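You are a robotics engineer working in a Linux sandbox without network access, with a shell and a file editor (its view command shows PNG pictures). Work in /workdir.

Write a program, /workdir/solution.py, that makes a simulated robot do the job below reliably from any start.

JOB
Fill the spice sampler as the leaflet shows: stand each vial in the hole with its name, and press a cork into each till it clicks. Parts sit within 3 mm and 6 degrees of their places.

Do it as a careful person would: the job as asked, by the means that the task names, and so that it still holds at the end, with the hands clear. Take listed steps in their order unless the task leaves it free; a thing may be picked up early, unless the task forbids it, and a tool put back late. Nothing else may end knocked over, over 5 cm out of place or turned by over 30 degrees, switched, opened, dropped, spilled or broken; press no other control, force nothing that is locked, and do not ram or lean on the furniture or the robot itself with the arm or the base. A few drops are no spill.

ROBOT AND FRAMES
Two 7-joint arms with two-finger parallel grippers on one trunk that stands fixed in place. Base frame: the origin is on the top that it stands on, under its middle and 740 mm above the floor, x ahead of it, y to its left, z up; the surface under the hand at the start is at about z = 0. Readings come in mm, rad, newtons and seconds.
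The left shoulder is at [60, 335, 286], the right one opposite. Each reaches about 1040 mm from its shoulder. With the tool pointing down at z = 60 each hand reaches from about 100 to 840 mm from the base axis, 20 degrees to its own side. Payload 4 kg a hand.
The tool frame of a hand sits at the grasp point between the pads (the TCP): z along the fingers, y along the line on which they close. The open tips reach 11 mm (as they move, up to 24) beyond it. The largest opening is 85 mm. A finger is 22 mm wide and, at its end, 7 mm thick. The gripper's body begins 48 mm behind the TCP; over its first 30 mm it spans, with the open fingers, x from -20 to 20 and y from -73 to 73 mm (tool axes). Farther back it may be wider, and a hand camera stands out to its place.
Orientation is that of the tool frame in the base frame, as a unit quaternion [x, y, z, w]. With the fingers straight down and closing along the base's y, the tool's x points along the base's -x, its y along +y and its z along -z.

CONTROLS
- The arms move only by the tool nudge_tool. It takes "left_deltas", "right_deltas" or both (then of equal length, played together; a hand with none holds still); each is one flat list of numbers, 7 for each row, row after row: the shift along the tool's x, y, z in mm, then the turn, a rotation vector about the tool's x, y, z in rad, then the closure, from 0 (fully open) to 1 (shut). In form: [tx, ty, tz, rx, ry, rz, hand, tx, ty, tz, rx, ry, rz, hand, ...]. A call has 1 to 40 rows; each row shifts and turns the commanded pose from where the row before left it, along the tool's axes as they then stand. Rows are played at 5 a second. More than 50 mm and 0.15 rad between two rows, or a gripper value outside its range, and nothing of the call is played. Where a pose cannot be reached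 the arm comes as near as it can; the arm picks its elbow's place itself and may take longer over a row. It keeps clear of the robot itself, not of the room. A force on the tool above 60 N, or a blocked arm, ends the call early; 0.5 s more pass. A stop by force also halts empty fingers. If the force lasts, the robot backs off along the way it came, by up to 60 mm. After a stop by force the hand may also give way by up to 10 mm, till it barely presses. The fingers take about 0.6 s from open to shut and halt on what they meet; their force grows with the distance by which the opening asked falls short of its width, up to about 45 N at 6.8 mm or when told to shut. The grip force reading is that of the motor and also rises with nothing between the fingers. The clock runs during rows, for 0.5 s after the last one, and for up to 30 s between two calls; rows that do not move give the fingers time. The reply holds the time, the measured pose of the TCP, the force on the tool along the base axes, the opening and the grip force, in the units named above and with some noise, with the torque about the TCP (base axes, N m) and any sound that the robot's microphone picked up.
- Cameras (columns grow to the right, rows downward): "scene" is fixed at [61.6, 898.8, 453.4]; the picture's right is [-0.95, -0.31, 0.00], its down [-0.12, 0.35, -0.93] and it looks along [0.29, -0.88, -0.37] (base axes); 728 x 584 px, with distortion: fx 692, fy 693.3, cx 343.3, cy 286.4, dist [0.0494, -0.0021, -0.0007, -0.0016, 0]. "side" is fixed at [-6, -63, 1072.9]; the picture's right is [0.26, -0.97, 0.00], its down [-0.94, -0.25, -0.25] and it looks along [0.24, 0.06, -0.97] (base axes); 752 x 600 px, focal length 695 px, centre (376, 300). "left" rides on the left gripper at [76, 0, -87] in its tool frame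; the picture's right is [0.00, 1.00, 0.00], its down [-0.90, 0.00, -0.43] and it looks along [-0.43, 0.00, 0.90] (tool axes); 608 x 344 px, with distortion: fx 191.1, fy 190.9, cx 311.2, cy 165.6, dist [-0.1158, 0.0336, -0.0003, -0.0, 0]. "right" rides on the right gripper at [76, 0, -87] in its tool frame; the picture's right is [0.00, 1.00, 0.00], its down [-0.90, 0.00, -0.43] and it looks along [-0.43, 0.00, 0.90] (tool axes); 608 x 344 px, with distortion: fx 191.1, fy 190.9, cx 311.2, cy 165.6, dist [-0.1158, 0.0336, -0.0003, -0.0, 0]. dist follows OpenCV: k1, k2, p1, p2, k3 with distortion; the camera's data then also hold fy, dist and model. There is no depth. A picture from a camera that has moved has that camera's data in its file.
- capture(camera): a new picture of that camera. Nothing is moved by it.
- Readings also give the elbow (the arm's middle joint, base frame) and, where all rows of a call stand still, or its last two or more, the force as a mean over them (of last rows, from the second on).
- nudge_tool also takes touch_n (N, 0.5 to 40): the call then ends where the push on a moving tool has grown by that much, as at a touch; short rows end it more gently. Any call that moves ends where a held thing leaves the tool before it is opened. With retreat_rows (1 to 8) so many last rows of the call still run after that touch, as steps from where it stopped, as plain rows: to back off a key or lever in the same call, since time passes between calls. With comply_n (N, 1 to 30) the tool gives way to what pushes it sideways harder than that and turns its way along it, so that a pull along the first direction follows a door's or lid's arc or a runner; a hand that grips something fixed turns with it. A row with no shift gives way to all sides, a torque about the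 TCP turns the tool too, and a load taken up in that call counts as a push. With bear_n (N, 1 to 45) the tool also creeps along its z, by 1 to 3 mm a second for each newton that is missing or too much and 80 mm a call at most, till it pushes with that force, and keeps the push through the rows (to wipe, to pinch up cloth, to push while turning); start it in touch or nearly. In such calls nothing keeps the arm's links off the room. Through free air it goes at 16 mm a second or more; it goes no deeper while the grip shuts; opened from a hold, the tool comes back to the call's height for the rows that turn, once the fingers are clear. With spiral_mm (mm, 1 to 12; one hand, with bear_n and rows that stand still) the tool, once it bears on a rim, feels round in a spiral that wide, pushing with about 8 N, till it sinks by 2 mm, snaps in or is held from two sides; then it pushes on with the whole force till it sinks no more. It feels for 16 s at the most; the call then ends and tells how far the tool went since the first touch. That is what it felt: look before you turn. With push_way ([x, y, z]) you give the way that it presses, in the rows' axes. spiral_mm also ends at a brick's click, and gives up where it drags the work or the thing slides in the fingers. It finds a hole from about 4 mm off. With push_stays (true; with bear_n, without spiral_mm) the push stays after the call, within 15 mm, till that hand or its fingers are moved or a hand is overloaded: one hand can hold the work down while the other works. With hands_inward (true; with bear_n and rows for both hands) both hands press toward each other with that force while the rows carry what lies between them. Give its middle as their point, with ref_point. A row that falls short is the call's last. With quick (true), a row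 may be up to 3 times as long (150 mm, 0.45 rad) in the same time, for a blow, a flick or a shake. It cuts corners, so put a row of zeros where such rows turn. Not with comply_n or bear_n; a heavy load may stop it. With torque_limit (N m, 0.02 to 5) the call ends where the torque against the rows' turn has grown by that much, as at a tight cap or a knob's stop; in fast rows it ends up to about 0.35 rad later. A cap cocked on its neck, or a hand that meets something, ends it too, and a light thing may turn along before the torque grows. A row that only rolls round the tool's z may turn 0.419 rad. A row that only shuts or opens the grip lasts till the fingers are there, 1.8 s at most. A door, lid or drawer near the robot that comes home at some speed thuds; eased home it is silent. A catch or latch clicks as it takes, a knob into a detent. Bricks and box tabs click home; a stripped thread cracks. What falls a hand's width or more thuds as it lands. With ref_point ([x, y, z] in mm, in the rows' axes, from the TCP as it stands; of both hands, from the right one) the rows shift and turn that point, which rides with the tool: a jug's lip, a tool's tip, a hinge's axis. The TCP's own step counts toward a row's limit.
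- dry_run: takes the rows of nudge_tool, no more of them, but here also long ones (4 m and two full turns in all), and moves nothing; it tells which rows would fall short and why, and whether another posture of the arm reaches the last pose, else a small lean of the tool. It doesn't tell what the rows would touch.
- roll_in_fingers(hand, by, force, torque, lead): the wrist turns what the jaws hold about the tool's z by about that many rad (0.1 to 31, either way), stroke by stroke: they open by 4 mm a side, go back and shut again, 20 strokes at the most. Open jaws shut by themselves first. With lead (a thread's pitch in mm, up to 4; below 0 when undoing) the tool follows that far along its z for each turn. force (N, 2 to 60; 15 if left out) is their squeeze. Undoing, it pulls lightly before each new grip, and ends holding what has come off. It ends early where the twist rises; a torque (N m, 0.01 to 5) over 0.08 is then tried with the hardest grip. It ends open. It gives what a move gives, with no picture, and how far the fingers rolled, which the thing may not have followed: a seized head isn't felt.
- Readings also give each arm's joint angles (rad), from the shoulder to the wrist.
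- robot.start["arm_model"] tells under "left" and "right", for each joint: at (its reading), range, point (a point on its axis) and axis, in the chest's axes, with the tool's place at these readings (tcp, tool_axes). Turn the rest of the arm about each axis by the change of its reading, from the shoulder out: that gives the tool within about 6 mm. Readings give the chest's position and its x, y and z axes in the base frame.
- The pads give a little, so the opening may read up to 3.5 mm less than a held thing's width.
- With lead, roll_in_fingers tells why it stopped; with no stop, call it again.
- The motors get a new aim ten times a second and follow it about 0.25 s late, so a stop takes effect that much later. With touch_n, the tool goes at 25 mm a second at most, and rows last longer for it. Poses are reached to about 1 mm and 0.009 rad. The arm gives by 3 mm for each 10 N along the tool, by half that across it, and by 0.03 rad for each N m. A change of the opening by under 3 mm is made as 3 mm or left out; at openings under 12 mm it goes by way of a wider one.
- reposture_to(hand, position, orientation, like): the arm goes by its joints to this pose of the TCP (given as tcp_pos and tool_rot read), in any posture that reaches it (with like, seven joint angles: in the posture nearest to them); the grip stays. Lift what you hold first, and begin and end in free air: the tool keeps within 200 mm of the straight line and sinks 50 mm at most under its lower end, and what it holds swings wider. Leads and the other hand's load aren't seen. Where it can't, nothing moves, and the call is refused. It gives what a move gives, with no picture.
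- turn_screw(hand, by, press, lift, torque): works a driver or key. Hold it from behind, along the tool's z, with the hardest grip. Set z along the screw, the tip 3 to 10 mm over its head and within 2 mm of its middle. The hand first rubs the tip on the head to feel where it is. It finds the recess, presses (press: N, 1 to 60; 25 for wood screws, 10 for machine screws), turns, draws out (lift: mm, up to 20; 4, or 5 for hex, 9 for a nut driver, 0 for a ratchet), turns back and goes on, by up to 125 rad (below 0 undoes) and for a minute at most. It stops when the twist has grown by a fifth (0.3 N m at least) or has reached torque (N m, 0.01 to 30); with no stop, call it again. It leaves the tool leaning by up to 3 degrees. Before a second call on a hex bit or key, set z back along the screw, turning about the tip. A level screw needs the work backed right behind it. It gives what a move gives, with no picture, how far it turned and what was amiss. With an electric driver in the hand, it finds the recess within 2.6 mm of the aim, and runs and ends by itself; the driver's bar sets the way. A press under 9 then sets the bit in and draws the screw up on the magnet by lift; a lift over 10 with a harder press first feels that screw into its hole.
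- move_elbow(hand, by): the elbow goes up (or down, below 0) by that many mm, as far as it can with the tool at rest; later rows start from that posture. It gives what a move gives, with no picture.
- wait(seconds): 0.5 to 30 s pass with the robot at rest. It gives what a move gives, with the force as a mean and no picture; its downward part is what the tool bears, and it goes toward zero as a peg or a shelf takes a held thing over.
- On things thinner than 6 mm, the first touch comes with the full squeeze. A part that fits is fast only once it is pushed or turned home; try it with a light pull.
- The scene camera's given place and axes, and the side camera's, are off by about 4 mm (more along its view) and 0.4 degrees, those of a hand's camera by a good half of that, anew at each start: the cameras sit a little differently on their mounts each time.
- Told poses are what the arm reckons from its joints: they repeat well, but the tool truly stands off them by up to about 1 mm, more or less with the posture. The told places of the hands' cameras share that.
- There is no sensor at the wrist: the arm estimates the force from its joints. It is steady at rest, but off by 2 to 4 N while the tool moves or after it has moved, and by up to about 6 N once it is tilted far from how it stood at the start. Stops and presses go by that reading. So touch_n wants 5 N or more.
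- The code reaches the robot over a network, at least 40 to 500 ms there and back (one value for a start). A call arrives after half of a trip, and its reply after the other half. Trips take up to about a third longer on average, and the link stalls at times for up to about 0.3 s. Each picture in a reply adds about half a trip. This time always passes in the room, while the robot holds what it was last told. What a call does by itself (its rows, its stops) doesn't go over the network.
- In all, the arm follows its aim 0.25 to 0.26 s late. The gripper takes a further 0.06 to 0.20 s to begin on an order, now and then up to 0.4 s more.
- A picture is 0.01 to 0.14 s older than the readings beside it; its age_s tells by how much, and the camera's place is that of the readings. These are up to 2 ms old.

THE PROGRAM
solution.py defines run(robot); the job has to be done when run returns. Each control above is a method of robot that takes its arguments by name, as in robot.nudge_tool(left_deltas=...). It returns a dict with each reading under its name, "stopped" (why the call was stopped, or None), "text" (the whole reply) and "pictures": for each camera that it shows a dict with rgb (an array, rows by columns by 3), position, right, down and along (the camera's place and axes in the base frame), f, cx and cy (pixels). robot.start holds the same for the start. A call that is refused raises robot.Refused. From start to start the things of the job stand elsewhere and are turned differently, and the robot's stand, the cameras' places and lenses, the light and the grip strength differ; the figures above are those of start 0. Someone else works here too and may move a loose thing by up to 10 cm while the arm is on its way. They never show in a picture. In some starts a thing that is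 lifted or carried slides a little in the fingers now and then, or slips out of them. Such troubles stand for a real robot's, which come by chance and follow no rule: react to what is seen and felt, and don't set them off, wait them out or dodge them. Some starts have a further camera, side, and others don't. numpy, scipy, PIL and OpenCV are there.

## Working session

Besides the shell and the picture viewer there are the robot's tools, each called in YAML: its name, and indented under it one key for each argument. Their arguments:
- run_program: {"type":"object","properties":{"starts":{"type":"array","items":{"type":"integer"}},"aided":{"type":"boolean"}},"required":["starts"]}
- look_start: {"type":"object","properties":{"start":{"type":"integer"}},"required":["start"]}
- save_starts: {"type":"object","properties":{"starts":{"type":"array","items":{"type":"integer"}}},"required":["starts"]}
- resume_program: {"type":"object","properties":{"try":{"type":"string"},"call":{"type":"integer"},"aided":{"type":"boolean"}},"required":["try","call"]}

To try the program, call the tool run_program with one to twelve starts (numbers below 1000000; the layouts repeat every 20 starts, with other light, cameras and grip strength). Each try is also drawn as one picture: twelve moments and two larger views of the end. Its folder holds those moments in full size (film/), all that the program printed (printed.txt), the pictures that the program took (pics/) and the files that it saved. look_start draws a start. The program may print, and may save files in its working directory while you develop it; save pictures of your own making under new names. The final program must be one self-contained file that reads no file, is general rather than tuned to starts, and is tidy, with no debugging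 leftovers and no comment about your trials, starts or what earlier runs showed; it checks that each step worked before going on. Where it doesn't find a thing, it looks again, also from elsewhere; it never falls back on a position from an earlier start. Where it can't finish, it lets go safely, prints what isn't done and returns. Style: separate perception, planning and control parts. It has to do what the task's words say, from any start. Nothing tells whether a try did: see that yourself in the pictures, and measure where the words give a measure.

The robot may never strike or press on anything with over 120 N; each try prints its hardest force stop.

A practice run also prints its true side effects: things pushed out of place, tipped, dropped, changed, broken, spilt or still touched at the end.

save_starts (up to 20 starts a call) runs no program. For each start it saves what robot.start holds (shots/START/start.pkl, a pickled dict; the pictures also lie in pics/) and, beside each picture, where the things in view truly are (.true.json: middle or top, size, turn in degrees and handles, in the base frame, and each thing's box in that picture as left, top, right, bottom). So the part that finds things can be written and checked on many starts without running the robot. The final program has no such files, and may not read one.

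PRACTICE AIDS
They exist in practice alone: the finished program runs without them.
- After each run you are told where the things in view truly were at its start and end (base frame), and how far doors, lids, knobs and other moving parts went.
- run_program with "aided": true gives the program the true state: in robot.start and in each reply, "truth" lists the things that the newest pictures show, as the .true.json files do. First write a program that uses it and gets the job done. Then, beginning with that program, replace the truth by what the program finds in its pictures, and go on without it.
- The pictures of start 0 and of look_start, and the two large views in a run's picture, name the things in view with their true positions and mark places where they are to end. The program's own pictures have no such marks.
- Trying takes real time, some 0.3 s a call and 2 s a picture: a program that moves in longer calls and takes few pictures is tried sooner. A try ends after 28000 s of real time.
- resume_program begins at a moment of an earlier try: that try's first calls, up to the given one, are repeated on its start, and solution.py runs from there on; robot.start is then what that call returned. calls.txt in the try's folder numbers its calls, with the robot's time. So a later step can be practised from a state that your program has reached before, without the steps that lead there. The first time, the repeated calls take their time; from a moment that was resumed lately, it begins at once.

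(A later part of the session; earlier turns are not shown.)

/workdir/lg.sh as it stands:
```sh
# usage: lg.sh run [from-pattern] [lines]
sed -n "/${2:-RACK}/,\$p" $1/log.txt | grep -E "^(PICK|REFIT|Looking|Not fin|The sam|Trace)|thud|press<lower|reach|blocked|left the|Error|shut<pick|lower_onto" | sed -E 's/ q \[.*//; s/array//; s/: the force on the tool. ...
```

View /workdir/v/a.png

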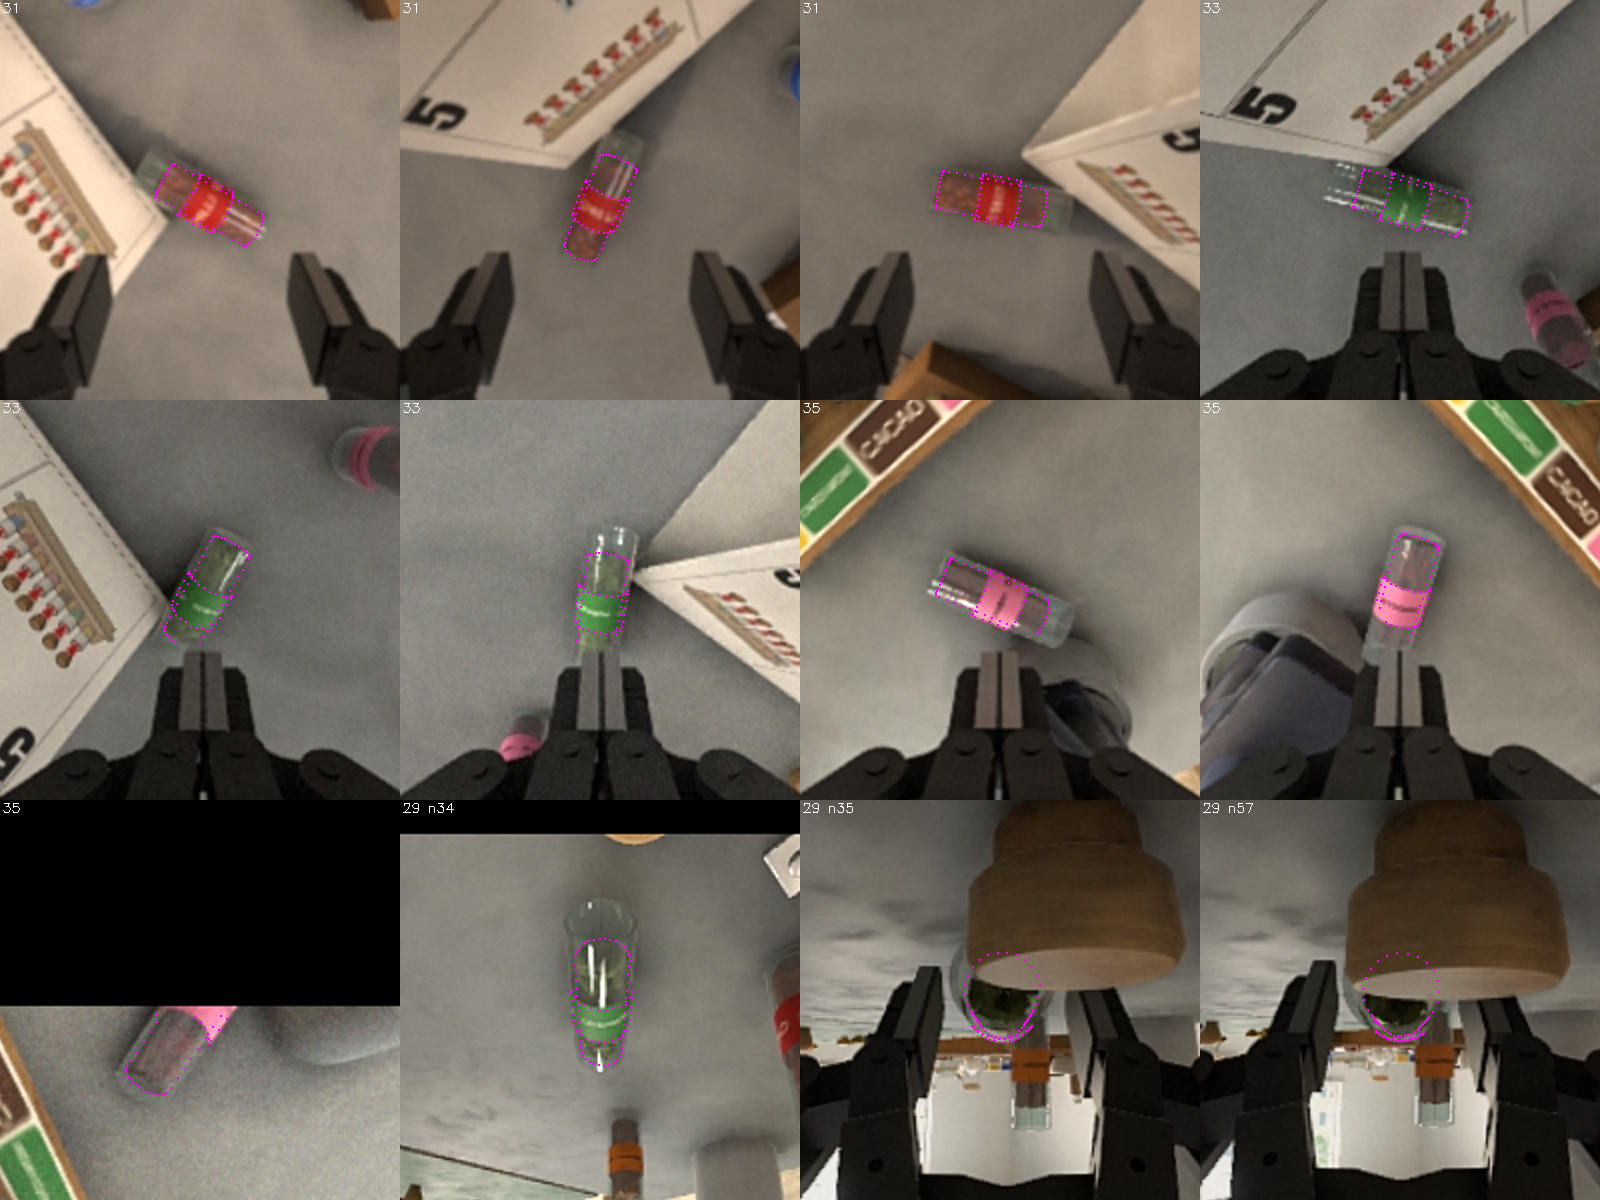

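```bash
cd /workdir && grep -B7 "did not get through" runs/011_start32/log.txt | sed -E 's/  +/ /g' | cut -c1-260; sh lg.sh runs/011_start32 "DROP cork" 80 | grep -E "PICK|Look|3 from|2 from" | grep -v " 95.5" | cut -c1-150 | head -30
```

```text
 t=1427 n248 r shut<pick [ 355.6 -400.6 28.4] w31.5 F[-1.2, 2.8, 0.8] 
 t=1428 n248 r go<rise [ 355.2 -400.3 152.7] w31.5 F[-0.2, 2.4, -0.5] load [ 328.5 -401.2 140.3] 
 t=1434 n248 r go<carry [ 336.3 -413.1 234.2] w31.5 F[-3.8, 1.1, 0.0] load [ 339.5 -401. 207.5] 
 t=1442 n248 r feel_to<lower_onto_table [ 336.8 -412.1 41. ] w31.5 F[-1.3, 2.3, 2.2] load [ 340. -400. 14.3] 
 t=1445 n248 r feel_to<lower_onto_table [ 337.9 -416.1 27.2] w31.5 F[-4.8, 5.2, 4.9] load [ 341.3 -404.4 0.4] the right upper arm leant on something, up to 49 N|hardest press of base, trunk or arm so far: 49 N
 t=1447 n248 r open_to<let_go [ 338.3 -418.1 25.6] w44.1 F[-3.2, 1.9, 1.5] the right upper arm leant on something, up to 62 N|hardest press of base, trunk or arm so far: 62 N
 t=1448 n248 r go<rise [ 338.8 -418.6 25.2] w44.1 F[-2.9, 1.5, 0.4] the right upper arm leant on something, up to 63 N|hardest press of base, trunk or arm so far: 63 N|stops so far: 1|stopped in row 1 (right hand): the arm was blocked (upper arm on something o
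Looking again: the right hand did not get through.
Looking again: DROP cork.
REFIT n140 cork 3 from [ 491.5 -182.2 12.5] [0.0, 0.0, 1.0] to (([ 491.2, -182. , 12.5]), [0.0, 0.0, 1.0], 0.61)
PICK cork [ 491.2 -182. 0. ] [0.0, 0.0, 1.0] right grip [-210. 0.] release [-135. 0.] to [335.5 -42.3 83. ]
Looking again: the part slipped out of the fingers.
REFIT n156 cork 3 from [ 497. -185.8 12.5] [0.0, 0.0, 1.0] to (([ 496.8, -185.8, 12.5]), [0.0, 0.0, 1.0], 0.61)
PICK cork [ 496.8 -185.8 0. ] [0.0, 0.0, 1.0] right grip [-135. 0.] release [-135. 0.] to [335.5 -42.3 83. ]
PICK cork [ 230. -318.8 0. ] [0.0, 0.0, 1.0] left grip [120. 0.] release [120. 0.] to [335.4 -90.3 83. ]
PICK cork [ 405.8 -416.8 0. ] [0.0, 0.0, 1.0] right grip [-135. 0.] release [-135. 0.] to [ 335.4 -138.3 83. ]
PICK cork [ 334.5 -493.8 0. ] [0.0, 0.0, 1.0] right grip [-225. 0.] release [-225. 0.] to [ 335.4 -186.3 83. ]
Looking again: DROP cork.
REFIT n202 cork 3 from [ 306.2 -507. 15.1] [-0.86, -0.41, 0.31] to (([ 306.5, -506.8, 15.1]), [-0.86, -0.41, 0.31], 0.54)
PICK cork [ 488.5 -517.8 0. ] [0.0, 0.0, 1.0] right grip [-150. 0.] release [-135. 0.] to [ 335.4 -186.3 83. ]
Looking again: the part slipped out of the fingers.
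REFIT n218 cork 3 from [ 420.2 -398. 12.5] [0.0, 0.0, 1.0] to (([ 420.8, -398. , 12.5]), [0.0, 0.0, 1.0], 0.61)
REFIT n221 cork 3 from [ 306.2 -506.5 15.1] [-0.89, -0.35, 0.31] to (([ 306.8, -506.8, 15.1]), [-0.86, -0.4, 0.31], 0.54)
PICK cork [ 420.8 -398. 0. ] [0.0, 0.0, 1.0] right grip [-135. 0.] release [-135. 0.] to [ 335.4 -186.3 83. ]
PICK cork [ 317.5 -501.7 11.2] [-0.86, -0.4, 0.31] right grip [-335.1 0. ] release [-180. -17.9] to [ 327.5 -400. 16. ]
Looking again: DROP cork.
REFIT n240 cork 3 from [ 293. -512.2 15.1] [-0.87, -0.39, 0.31] to (([ 293.5, -512.2, 15.1]), [-0.87, -0.39, 0.31], 0.54)
PICK cork [ 304.4 -507.4 11.2] [-0.87, -0.39, 0.31] right grip [-336. 15.] release [-180. -2.9] to [ 327.5 -400. 16. ]
REFIT n245 cork 3 from [ 340. -400. 16.] [1.0, 0.0, 0.0] to (([ 341. , -400.2, 16. ]), [1.0, 0.0, 0.0], 0.6)
PICK cork [ 328.5 -400.2 16. ] [1.0, 0.0, 0.0] right grip [-180. -45.] release [-105. 45.] to [ 340. -400. 0.]
Looking again: the right hand did not get through.
REFIT n261 cork 3 from [ 341.5 -404.8 12.5] [0.0, 0.0, 1.0] to (([ 341.8, -404.2, 12.5]), [0.0, 0.0, 1.0], 0.66)
PICK cork [ 341.8 -404.2 0. ] [0.0, 0.0, 1.0] right grip [-135. 0.] release [-135. 0.] to [ 335.3 -234.3 83. ]
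```

```bash
cd /workdir && wc -l src/*.py && cat src/00_head.py src/05_hand.py src/10_view.py
```

```text
  268 src/00_head.py
   39 src/05_hand.py
  236 src/10_view.py
   65 src/20_room.py
  253 src/30_parts.py
  365 src/40_plan.py
  117 src/50_control.py
  393 src/60_job.py
 1736 total
"""Fill the spice sampler: stand each vial in the hole with its name, then cork them all.

The file has four parts:
  perception  finds the rack, the room and the parts in the hand cameras' pictures,
  planning    picks an arm, a grasp and a way that keep clear of everything,
  control     moves an arm and reads what it feels,
  the job     takes the leaflet's steps in their order and checks each of them.

Lengths are in mm, angles in rad, places in the base frame. A hand's pose is
[x, y, z, yaw, pitch]. The fingers always close along a level line; at yaw 0 the
camera is on the robot's side of them, and a pitch above 0 raises the camera's side.
"""
import copy
import itertools
from dataclasses import dataclass, field, replace
from functools import lru_cache

import cv2
import numpy as np
from scipy.optimize import least_squares, linear_sum_assignment
from scipy.spatial import ConvexHull
from scipy.spatial.transform import Rotation

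UP = np.array([0.0, 0.0, 1.0])
HANDS = ("left", "right")
SIDE = {"left": 1, "right": -1}

# The leaflet's steps for the vials; the corks come after them.
LEAFLET_STEPS = (("fennel", "cardamom"), ("cacao", "hibiscus"), ("cinnamon", "chilli", "pea flower"))
# Colours as hue (degrees) and saturation, see tint_of. A name is printed on the same colour
# on the rack and on the vial's band; the spice looks paler through the glass.
NAME_TINTS = {"fennel": (81, 0.90), "cardamom": (143, 0.35), "cacao": (53, 0.30), "hibiscus": (10, 0.40),
              "cinnamon": (65, 0.93), "chilli": (35, 0.75), "pea flower": (-111, 0.55)}
SPICE_TINTS = {"fennel": (84, 0.25), "cardamom": (106, 0.16), "cacao": (53, 0.10), "hibiscus": (20, 0.18),
               "cinnamon": (54, 0.24), "chilli": (41, 0.30), "pea flower": (-99, 0.15)}
CORK_TINT = (65, 0.42)
PART_NAMES = (*NAME_TINTS, "cork")

# The rack, in its own frame: the origin is the middle hole, the labels lie toward -x.
HOLES = 7
HOLE_PITCH = 48.0
HOLE_RADIUS = 15.4
HOLE_FLOOR = 8.0
RACK_TOP = 34.0
RACK_SPAN_X = (-55.0, 29.0)
RACK_HALF_LENGTH = 175.0
LABEL_SPAN_X = (-47.6, -24.3)
LABEL_HALF_WIDTH = 21.7

# The parts, measured from the end that goes in first.
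VIAL_RADIUS, VIAL_LENGTH = 15.0, 88.0
CORK_RADIUS, CORK_LENGTH = 16.0, 25.0
PLUG_RADIUS, PLUG_LENGTH = 11.8, 13.0
VIAL_MOUTH = HOLE_FLOOR + VIAL_LENGTH

# The leaflet's board leans back from its lower edge.
LEAFLET_WIDTH, LEAFLET_HEIGHT, LEAFLET_DEPTH = 420.0, 265.0, 193.0
LEAFLET_LEAN = np.radians(30.0)
BULKY_HEIGHT = 150.0


class Trouble(Exception):
    """A step did not work; the job looks again and tries anew."""


def unit(v):
    return v / np.maximum(np.linalg.norm(v, axis=-1, keepdims=True), 1e-9)


def wrap(angle):
    return (angle + np.pi) % (2 * np.pi) - np.pi


def turn(axis, angle):
    """The rotation matrix for an angle about a unit axis."""
    return cv2.Rodrigues(np.asarray(axis, float) * angle)[0]


def rotvec(matrix):
    return cv2.Rodrigues(np.ascontiguousarray(matrix))[0].ravel()


def heading(yaw):
    return np.array([np.cos(yaw), np.sin(yaw), 0.0])


def between(start, end, step):
    start, end = np.asarray(start, float), np.asarray(end, float)
    return np.linspace(start, end, int(np.ceil(np.linalg.norm(end - start) / step)) + 1)


def tool_axes(pose):
    """The tool's x, y and z axes, as columns, of a hand's pose."""
    cy, sy, cp, sp = np.cos(pose[3]), np.sin(pose[3]), np.cos(pose[4]), np.sin(pose[4])
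    return np.array([[-cy * cp, -sy, -cy * sp], [-sy * cp, cy, -sy * sp], [sp, 0.0, -cp]])


def at_height(pose, z):
    return np.array([pose[0], pose[1], z, pose[3], pose[4]])


@dataclass(eq=False)
class Part:
    """A vial (by its name) or a cork. Its axis runs from its foot to the mouth or the head."""
    name: str
    foot: np.ndarray
    axis: np.ndarray
    score: float = 1.0

    @property
    def is_cork(self):
        return self.name == "cork"

    @property
    def radius(self):
        return CORK_RADIUS if self.is_cork else VIAL_RADIUS

    @property
    def length(self):
        return CORK_LENGTH if self.is_cork else VIAL_LENGTH

    @property
    def middle(self):
        return self.point(self.length / 2)

    @property
    def upright(self):
        return self.axis[2] > 0.97

    @property
    def lying(self):
        return abs(self.axis[2]) <= 0.97

    @property
    def bottom(self):
        """The height of its lowest point."""
        foot_radius = PLUG_RADIUS if self.is_cork else self.radius
        rims = ((0.0, foot_radius), (PLUG_LENGTH, self.radius), (self.length, self.radius))
        return min(self.point(h)[2] - r * np.hypot(*self.axis[:2]) for h, r in rims)

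    def gap_to(self, other):
        """How far the two are from lying alike, in mm."""
        return np.linalg.norm(self.middle - other.middle) + 30 * np.linalg.norm(self.axis - other.axis)

    def placed_at(self, middle, axis):
        return replace(self, foot=middle - self.length / 2 * axis, axis=axis)

    def on_table(self):
        return replace(self, foot=self.foot - self.bottom * UP)

    def point(self, height):
        return self.foot + height * self.axis

    def surface(self):
        """Points all round the part."""
        angles = np.arange(8) * np.pi / 4
        ring = self.radius * np.column_stack([np.cos(angles), np.sin(angles)]) @ np.linalg.svd(self.axis[None])[2][1:]
        return np.vstack([point + ring for point in between(self.foot, self.point(self.length), 20)])

    def moved(self, origin, axes):
        """This part, given in a frame with that origin and those axes, in the outer frame."""
        return replace(self, foot=origin + axes @ self.foot, axis=axes @ self.axis)

    def seen_from(self, origin, axes):
        """This part in a frame with that origin and those axes."""
        return replace(self, foot=axes.T @ (self.foot - origin), axis=axes.T @ self.axis)


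@dataclass
class Rack:
    """The rack's place, and the name beside each hole, from the reader's left to right."""
    x: float
    y: float
    yaw: float
    names: tuple = ()

    def to_base(self, points, z=RACK_TOP):
        points = np.asarray(points, float)
        c, s = np.cos(self.yaw), np.sin(self.yaw)
        x, y = points[..., 0], points[..., 1]
        return np.stack([self.x + c * x - s * y, self.y + s * x + c * y, z + 0 * x], axis=-1)

    @staticmethod
    def hole_y(index):
        return ((HOLES - 1) / 2 - index) * HOLE_PITCH

    def hole(self, index, z=RACK_TOP):
        return self.to_base([0.0, self.hole_y(index)], z)

    def corners(self):
        flat = list(itertools.product(RACK_SPAN_X, (-RACK_HALF_LENGTH, RACK_HALF_LENGTH)))
        return np.vstack([self.to_base(flat, 0.0), self.to_base(flat)])


@dataclass
class Leaflet:
    """The middle of the board's lower edge, and the way it leans (yaw 0: toward +x)."""
    x: float
    y: float
    yaw: float

    def board(self, across, height):
        """Points of the board, by their place along its lower edge and their height."""
        across, height = np.broadcast_arrays(across, height)
        back = height * np.tan(LEAFLET_LEAN)
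        c, s = np.cos(self.yaw), np.sin(self.yaw)
        return np.stack([self.x + c * back - s * across, self.y + s * back + c * across, height], axis=-1)

    def corners(self):
        across = np.array([-0.5, 0.5]) * LEAFLET_WIDTH
        front = self.board(across, 0.0)
        behind = front + LEAFLET_DEPTH * heading(self.yaw)
        return np.vstack([front, behind, self.board(across, LEAFLET_HEIGHT)])


@dataclass
class Room:
    """What stands round the work: two walls, the leaflet and bulky things (boxes, low and high corner)."""
    right_wall: float = -480.0
    back_wall: float = 630.0
    left_edge: float = 740.0
    leaflet: Leaflet = None
    boxes: tuple = ()

    def table(self, step, z=0.0):
        """A grid of points over the table."""
        return level_grid((0.0, self.back_wall), (self.right_wall, self.left_edge), z, step)


@dataclass
class Scene:
    """All that is known: the room, the rack, the parts on the table and those in the rack."""
    room: Room = field(default_factory=Room)
    rack: Rack = None
    loose: list = field(default_factory=list)
    placed: list = field(default_factory=list)

    def goal(self, name, hole):
        """A vial or a cork as it is to stand at that hole."""
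        return Part(name, self.rack.hole(hole, VIAL_MOUTH - PLUG_LENGTH if name == "cork" else HOLE_FLOOR), UP)

    def holes_for(self, name):
        return range(HOLES) if name == "cork" else [self.rack.names.index(name)]

    def is_at(self, part, hole):
        return np.linalg.norm(part.foot - self.goal(part.name, hole).foot) < 5

    def empty_holes(self, name):
        """The holes that still lack a part of that name."""
        return [hole for hole in self.holes_for(name)
                if not any(part.name == name and self.is_at(part, hole) for part in self.placed)]

    def lacks(self, name):
        """Whether a part of that name is neither in the rack nor known on the table."""
        return sum(part.name == name for part in self.loose) < len(self.empty_holes(name))

    def forget(self, name, hole):
        self.placed = [part for part in self.placed if part.name != name or not self.is_at(part, hole)]

    def bulky(self):
        """The convex things on the table, each as its corners and how unsure they are."""
        bodies = [(box_corners(*MAST_BRACKET), 3.0)] + [(box_corners(*box), 5.0) for box in self.room.boxes]
        if self.room.leaflet:
            bodies.append((self.room.leaflet.corners(), 8.0))
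        if self.rack:
            bodies.append((self.rack.corners(), 0.0))
        return bodies


# ---- The robot's shape ---------------------------------------------------------------

SHOULDERS = {"left": np.array([60.0, 330.0, 286.0]), "right": np.array([60.0, -330.0, 286.0])}
COLUMN_RADIUS, LINK_RADIUS = 52.0, 48.0
MAST_FOOT_RADIUS, MAST_FOOT_TOP = 52.0, 80.0
MAST_BRACKET = ((-112.0, -30.0, 0.0), (78.0, 30.0, 104.0))
MAST_POLE, MAST_POLE_RADIUS = ((23.0, 0.0, 100.0), (-170.0, 0.0, 800.0)), 24.0

# The hand, in the tool frame.
CAMERA_IN_TOOL = np.array([76.0, 0.0, -87.0])
WRIST_BEHIND_TCP = 309.5
WIDEST_OPENING = 85.0
PAD_HALF_WIDTH = 11.0
HAND_RADIUS = 40.0
HAND_FITTINGS = (((-57, -25, -115), (-20, 25, -80)), ((62, -13, -110), (97, 13, -78)),
                 ((20, -13, -125), (70, 13, -98)), ((38, -46, -160), (78, 46, -133)))


def tip_reach(opening):
    """How far the finger tips stand beyond the TCP; the linkage moves them as it closes."""
    return np.sqrt(57.5 ** 2 - (opening / 2 - 5.7) ** 2) - 33.0


def box_corners(low, high):
    return np.array(list(itertools.product(*zip(low, high))), float)


def finger_boxes(opening):
    """Boxes (low and high corner) round the pads, the links and the palm."""
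    half, tip = opening / 2, tip_reach(opening)
    one_side = [((-PAD_HALF_WIDTH, half, tip - 38), (PAD_HALF_WIDTH, half + 7.5, tip)),
                ((-10, half, tip - 38), (10, half + 12, tip - 14)),
                ((-14, half, tip - 48), (14, half + 21, tip - 36)),
                ((-20, min(half - 3, 22), -64), (20, half + 14, tip - 42)),
                ((-16, half + 10, -100), (16, max(half + 31, 68), tip - 42))]
    mirrored = [((a[0], -b[1], a[2]), (b[0], -a[1], b[2])) for a, b in one_side]
    return one_side + mirrored + [((-20, -42, -100), (20, 42, -56))]


# ======================================================================================
# Perception
# ======================================================================================

class View:
    """One picture with its camera. The correction (a shift in mm and a turn in mrad, both in
    the camera's axes) makes up for how the camera sits on its mount."""

    def __init__(self, picture, correction=np.zeros(6), opening=85.0):
        self.rgb = np.asarray(picture["rgb"], np.float32)
        self.size = np.array(self.rgb.shape[1::-1])
        self.focal = np.array([picture["f"], picture.get("fy", picture["f"])], float)
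        self.centre = np.array([picture["cx"], picture["cy"]], float)
        self.dist = np.asarray(picture.get("dist", np.zeros(5)), float)
        self.told_position = np.asarray(picture["position"], float)
        self.told_axes = np.array([picture["right"], picture["down"], picture["along"]], float)
        self.opening = opening
        self.position, self.axes = self._placed(correction)

    def _placed(self, correction):
        tilt = cv2.Rodrigues(np.asarray(correction[3:], float) / 1000)[0]
        return self.told_position + correction[:3] @ self.told_axes, tilt.T @ self.told_axes

    def corrected(self, correction):
        view = copy.copy(self)
        view.position, view.axes = self._placed(correction)
        return view

    def project(self, points):
        local = (np.asarray(points, float) - self.position) @ self.axes.T
        depth = np.maximum(local[..., 2], 1.0)
        x, y = np.clip(local[..., 0] / depth, -5, 5), np.clip(local[..., 1] / depth, -5, 5)
        k1, k2, p1, p2, k3 = self.dist
        r2 = np.minimum(x * x + y * y, 6.0)
        gain = 1 + r2 * (k1 + r2 * (k2 + r2 * k3))
        bent = np.stack([x * gain + 2 * p1 * x * y + p2 * (r2 + 2 * x * x),
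                         y * gain + 2 * p2 * x * y + p1 * (r2 + 2 * y * y)], axis=-1)
        return self.centre + self.focal * bent

    def on_level(self, pixels, z):
        """Where the rays through these pixels meet the level z."""
        pixels = np.asarray(pixels, float)
        matrix = np.array([[self.focal[0], 0, self.centre[0]], [0, self.focal[1], self.centre[1]], [0, 0, 1]])
        flat = cv2.undistortPointsIter(pixels.reshape(-1, 1, 2), matrix, self.dist, None, None,
                                       (cv2.TERM_CRITERIA_COUNT, 30, 0)).reshape(pixels.shape)
        rays = np.concatenate([flat, np.ones_like(flat[..., :1])], axis=-1) @ self.axes
        return self.position + rays * ((z - self.position[2]) / np.minimum(rays[..., 2:], -1e-3))

    def inside(self, pixels, margin=2):
        return np.all((pixels >= margin) & (pixels < self.size - margin), axis=-1)

    def sample(self, pixels, image=None):
        image = self.rgb if image is None else image
        grid = np.asarray(pixels, np.float32).reshape(-1, pixels.shape[-2], 2)
        values = cv2.remap(image, grid, None, cv2.INTER_LINEAR, borderMode=cv2.BORDER_REPLICATE)
        return values.reshape(pixels.shape[:-1] + image.shape[2:])

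    def paint(self, mask, points, grow=0):
        """Mark the picture of the convex body with these corners."""
        pairs = np.array(list(itertools.combinations(points, 2))) if len(points) <= 8 else None
        if pairs is not None:
            steps = np.linspace(0, 1, 9)[:, None, None]
            points = (pairs[:, 0] * (1 - steps) + pairs[:, 1] * steps).reshape(-1, 3)
        ahead = (points - self.position) @ self.axes[2] > 5
        if ahead.sum() > 2:
            hull = cv2.convexHull(np.round(self.project(points[ahead])).astype(np.int32))
            cv2.fillConvexPoly(mask, hull, 1)
            if grow:
                cv2.polylines(mask, [hull], True, 1, 2 * grow)
        return mask

    def blank(self):
        return np.zeros(self.rgb.shape[:2], np.uint8)

    def hand_mask(self):
        """The pixels that the camera's own gripper covers."""
        mask = self.blank()
        x_axis = 0.904 * -self.told_axes[1] + 0.428 * -self.told_axes[2]
        z_axis = 0.428 * -self.told_axes[1] + 0.904 * self.told_axes[2]
        axes = np.column_stack([x_axis, self.told_axes[0], z_axis])
        origin = self.told_position - axes @ CAMERA_IN_TOOL
        for low, high in finger_boxes(self.opening):
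            self.paint(mask, origin + box_corners(low, high) @ axes.T, grow=1)
        return mask.astype(bool)


def tint_of(rgb):
    """Colour apart from brightness, as a complex number: its angle is the hue, its size the saturation."""
    red, green, blue = np.moveaxis(np.log(rgb + 10), -1, 0)
    return (red - green) / np.sqrt(2) + 1j * (red + green - 2 * blue) / np.sqrt(6)


def level_grid(x_span, y_span, z, step):
    x, y = np.meshgrid(np.arange(*x_span, step), np.arange(*y_span, step), indexing="ij")
    return np.stack([x, y, np.full_like(x, z)], axis=-1)


def mosaic(views, grid):
    """The colour that the views show at the grid's points; the nearer view counts more."""
    total, weight = np.zeros(grid.shape), np.zeros(grid.shape[:-1])
    for view in views:
        pixels = view.project(grid)
        seen = view.inside(pixels) & (view.sample(pixels, view.hand_mask().astype(np.float32)) < 0.01)
        share = seen * (300 / np.linalg.norm(grid - view.position, axis=-1)) ** 8
        total += share[..., None] * view.sample(pixels)
        weight += share
    return (total / np.maximum(weight, 1e-12)[..., None]).astype(np.float32), weight > 0


def find_edges(view, image, points, outward, reach):
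    """Look for a rise of the image's value across each model point, within reach pixels of it.

    Returns the pixels found, the directions across the edges and the rises."""
    pixels = view.project(points)
    across = unit(view.project(points + 0.1 * outward) - pixels)
    along = unit(view.project(points + 0.1 * np.cross(UP, outward)) - pixels)
    across = unit(across - along * np.sum(across * along, axis=-1, keepdims=True))
    steps = np.arange(-reach - 1, reach + 1.01, 0.5)
    profile = view.sample(pixels[:, None] + steps[:, None] * across[:, None], image)
    rise = profile[:, 3:] + profile[:, 2:-1] - profile[:, 1:-2] - profile[:, :-3]
    best = rise[:, 1:-1].argmax(axis=1) + 1
    before, peak, after = (rise[np.arange(len(rise)), best + k] for k in (-1, 0, 1))
    shift = steps[best] + 0.75 + 0.25 * (before - after) / np.minimum(before - 2 * peak + after, -1e-6)
    valid = (peak >= before) & (peak >= after) & view.inside(pixels, reach + 2)
    return pixels + np.where(valid, shift, 0)[:, None] * across, across, peak * valid


# ---- The rack ------------------------------------------------------------------------

def rack_outline():
    """Points on the rims of the holes and of the labels, each with its outward direction."""
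    angles = np.arange(24) * np.pi / 12
    ring = np.column_stack([np.cos(angles), np.sin(angles)])
    holes = [(HOLE_RADIUS * d + [0, Rack.hole_y(i)], d) for i in range(HOLES) for d in ring]
    labels = []
    for y in Rack.hole_y(np.arange(HOLES)):
        for side, x in zip((-1, 1), LABEL_SPAN_X):
            labels += [((x, y + along), (side, 0)) for along in np.linspace(-15, 15, 6)]
            labels += [((np.mean(LABEL_SPAN_X) + along, y + side * LABEL_HALF_WIDTH), (0, side))
                       for along in np.linspace(-6, 6, 4)]
    return np.array(holes, float), np.array(labels, float)


def rack_edges(view, rack, reach, hidden):
    """The rack's rims in a view: their places on the rack, their pixels, and the directions across."""
    found = []
    for outline, image in zip(rack_outline(), (view.rgb[..., 0], view.rgb.min(axis=2))):
        points = rack.to_base(outline[:, 0])
        outward = rack.to_base(outline[:, 0] + outline[:, 1]) - points
        pixels, across, rise = find_edges(view, np.ascontiguousarray(image), points, outward, reach)
        good = (rise > 14) & (view.sample(pixels, hidden.astype(np.float32)) < 0.01)
        good &= unit(view.position - points)[:, 2] > 0.45
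        found.append((outline[good, 0], pixels[good], across[good]))
    return [np.vstack(column) for column in zip(*found)]


def edge_misses(view, rack, edges, z=RACK_TOP):
    places, pixels, across = edges
    return np.sum((view.project(rack.to_base(places, z)) - pixels) * across, axis=1)


def find_rack(views):
    """Search the table for the row of dark holes with the labels beside it; None if it is not there."""
    step = 3.0
    grid = level_grid((40, 600), (-520, 520), RACK_TOP, step)
    colour, seen = mosaic(views, grid)
    logs = np.log(colour + 12)
    radius = np.hypot(*np.meshgrid(*[np.arange(-8, 9) * step] * 2))
    disc, ring = radius < 12, (radius > 17.5) & (radius < 23)
    dark = cv2.filter2D(logs[..., 0], -1, ring / ring.sum() - disc / disc.sum())
    whole = cv2.erode(seen.astype(np.uint8), np.ones((15, 15), np.uint8))
    holes = np.clip(dark, -0.3, 0.7) * whole
    patchy = cv2.blur(logs ** 2, (15, 15)) - cv2.blur(logs, (15, 15)) ** 2
    labels = np.minimum(np.sqrt(np.maximum(patchy[..., 1:].sum(axis=2), 0)), 0.6) * whole

    best = (-np.inf, None)
    for yaw in np.radians(np.arange(-180, 180, 2.0)):
        score = 0
        for image, x in ((holes, 0.0), (labels, np.mean(LABEL_SPAN_X))):
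            for dx, dy, _ in Rack(0, 0, yaw).to_base([(x, Rack.hole_y(i)) for i in range(HOLES)]) / step:
                score = score + np.roll(image, (-round(dx), -round(dy)), axis=(0, 1))
        cell = np.unravel_index(score.argmax(), score.shape)
        best = max(best, (score[cell], Rack(*grid[cell][:2], yaw)), key=lambda entry: entry[0])
    return best[1] if best[0] > 0.7 * HOLES else None


def calibrate(views, rack, correction):
    """Fit the rack's place and one hand camera's correction to several views of the rack.

    Returns both, and the share of the rims that were found where they should be."""
    state = np.concatenate([[rack.x, rack.y, rack.yaw], correction])
    hidden = [view.hand_mask() for view in views]
    for reach in (7, 5, 3, 2, 1.5):
        edges = [rack_edges(view.corrected(state[3:]), Rack(*state[:3]), reach, mask)
                 for view, mask in zip(views, hidden)]

        def misses(s):
            fits = [edge_misses(view.corrected(s[3:]), Rack(*s[:3]), e) for view, e in zip(views, edges)]
            return np.concatenate(fits + [s[3:] / 12])

        fit = least_squares(misses, state, loss="cauchy", f_scale=0.25 * reach, x_scale="jac")
        state = fit.x
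    share = np.sum(np.abs(fit.fun) < 0.6) / (len(views) * sum(map(len, rack_outline())))
    return replace(rack, x=state[0], y=state[1], yaw=state[2]), state[3:], share


def refit_rack(view, rack, hidden):
    """The rack as this very view shows it: it takes up the small errors of the arm's own reckoning."""
    state = np.array([rack.x, rack.y, rack.yaw])
    for reach in (3, 1.5):
        edges = rack_edges(view, Rack(*state), reach, hidden)
        if len(edges[0]) < 30:
            return rack

        def misses(s):
            return np.append(edge_misses(view, Rack(*s), edges), (s[2] - rack.yaw) * 500)

        state = least_squares(misses, state, loss="cauchy", f_scale=0.4, x_scale="jac").x
    if np.hypot(state[0] - rack.x, state[1] - rack.y) > 3:
        return rack
    return replace(rack, x=state[0], y=state[1], yaw=state[2])


def read_labels(views, rack):
    """The name beside each hole, told by its label's colour."""
    spots = np.array(list(itertools.product((-8.5, -7.5, 7.5, 8.5), np.linspace(-18, 18, 13))))
    margins = np.array([(x, y) for x in (LABEL_SPAN_X[0] - 1, LABEL_SPAN_X[1] + 1) for y in range(-150, 151, 6)])
    places = np.array([spots + [np.mean(LABEL_SPAN_X), Rack.hole_y(i)] for i in range(HOLES)])
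    colours = np.median(mosaic(views, rack.to_base(places))[0], axis=1)
    white = np.percentile(mosaic(views, rack.to_base(margins)[None])[0][0], 80, axis=0)
    seen = tint_of(colours) - tint_of(white)
    printed = np.array([size * np.exp(1j * np.radians(hue)) for hue, size in NAME_TINTS.values()])
    gap = np.log(seen[:, None] / printed)
    _, order = linear_sum_assignment((0.3 * gap.real) ** 2 + gap.imag ** 2)
    return tuple(list(NAME_TINTS)[k] for k in order)
```

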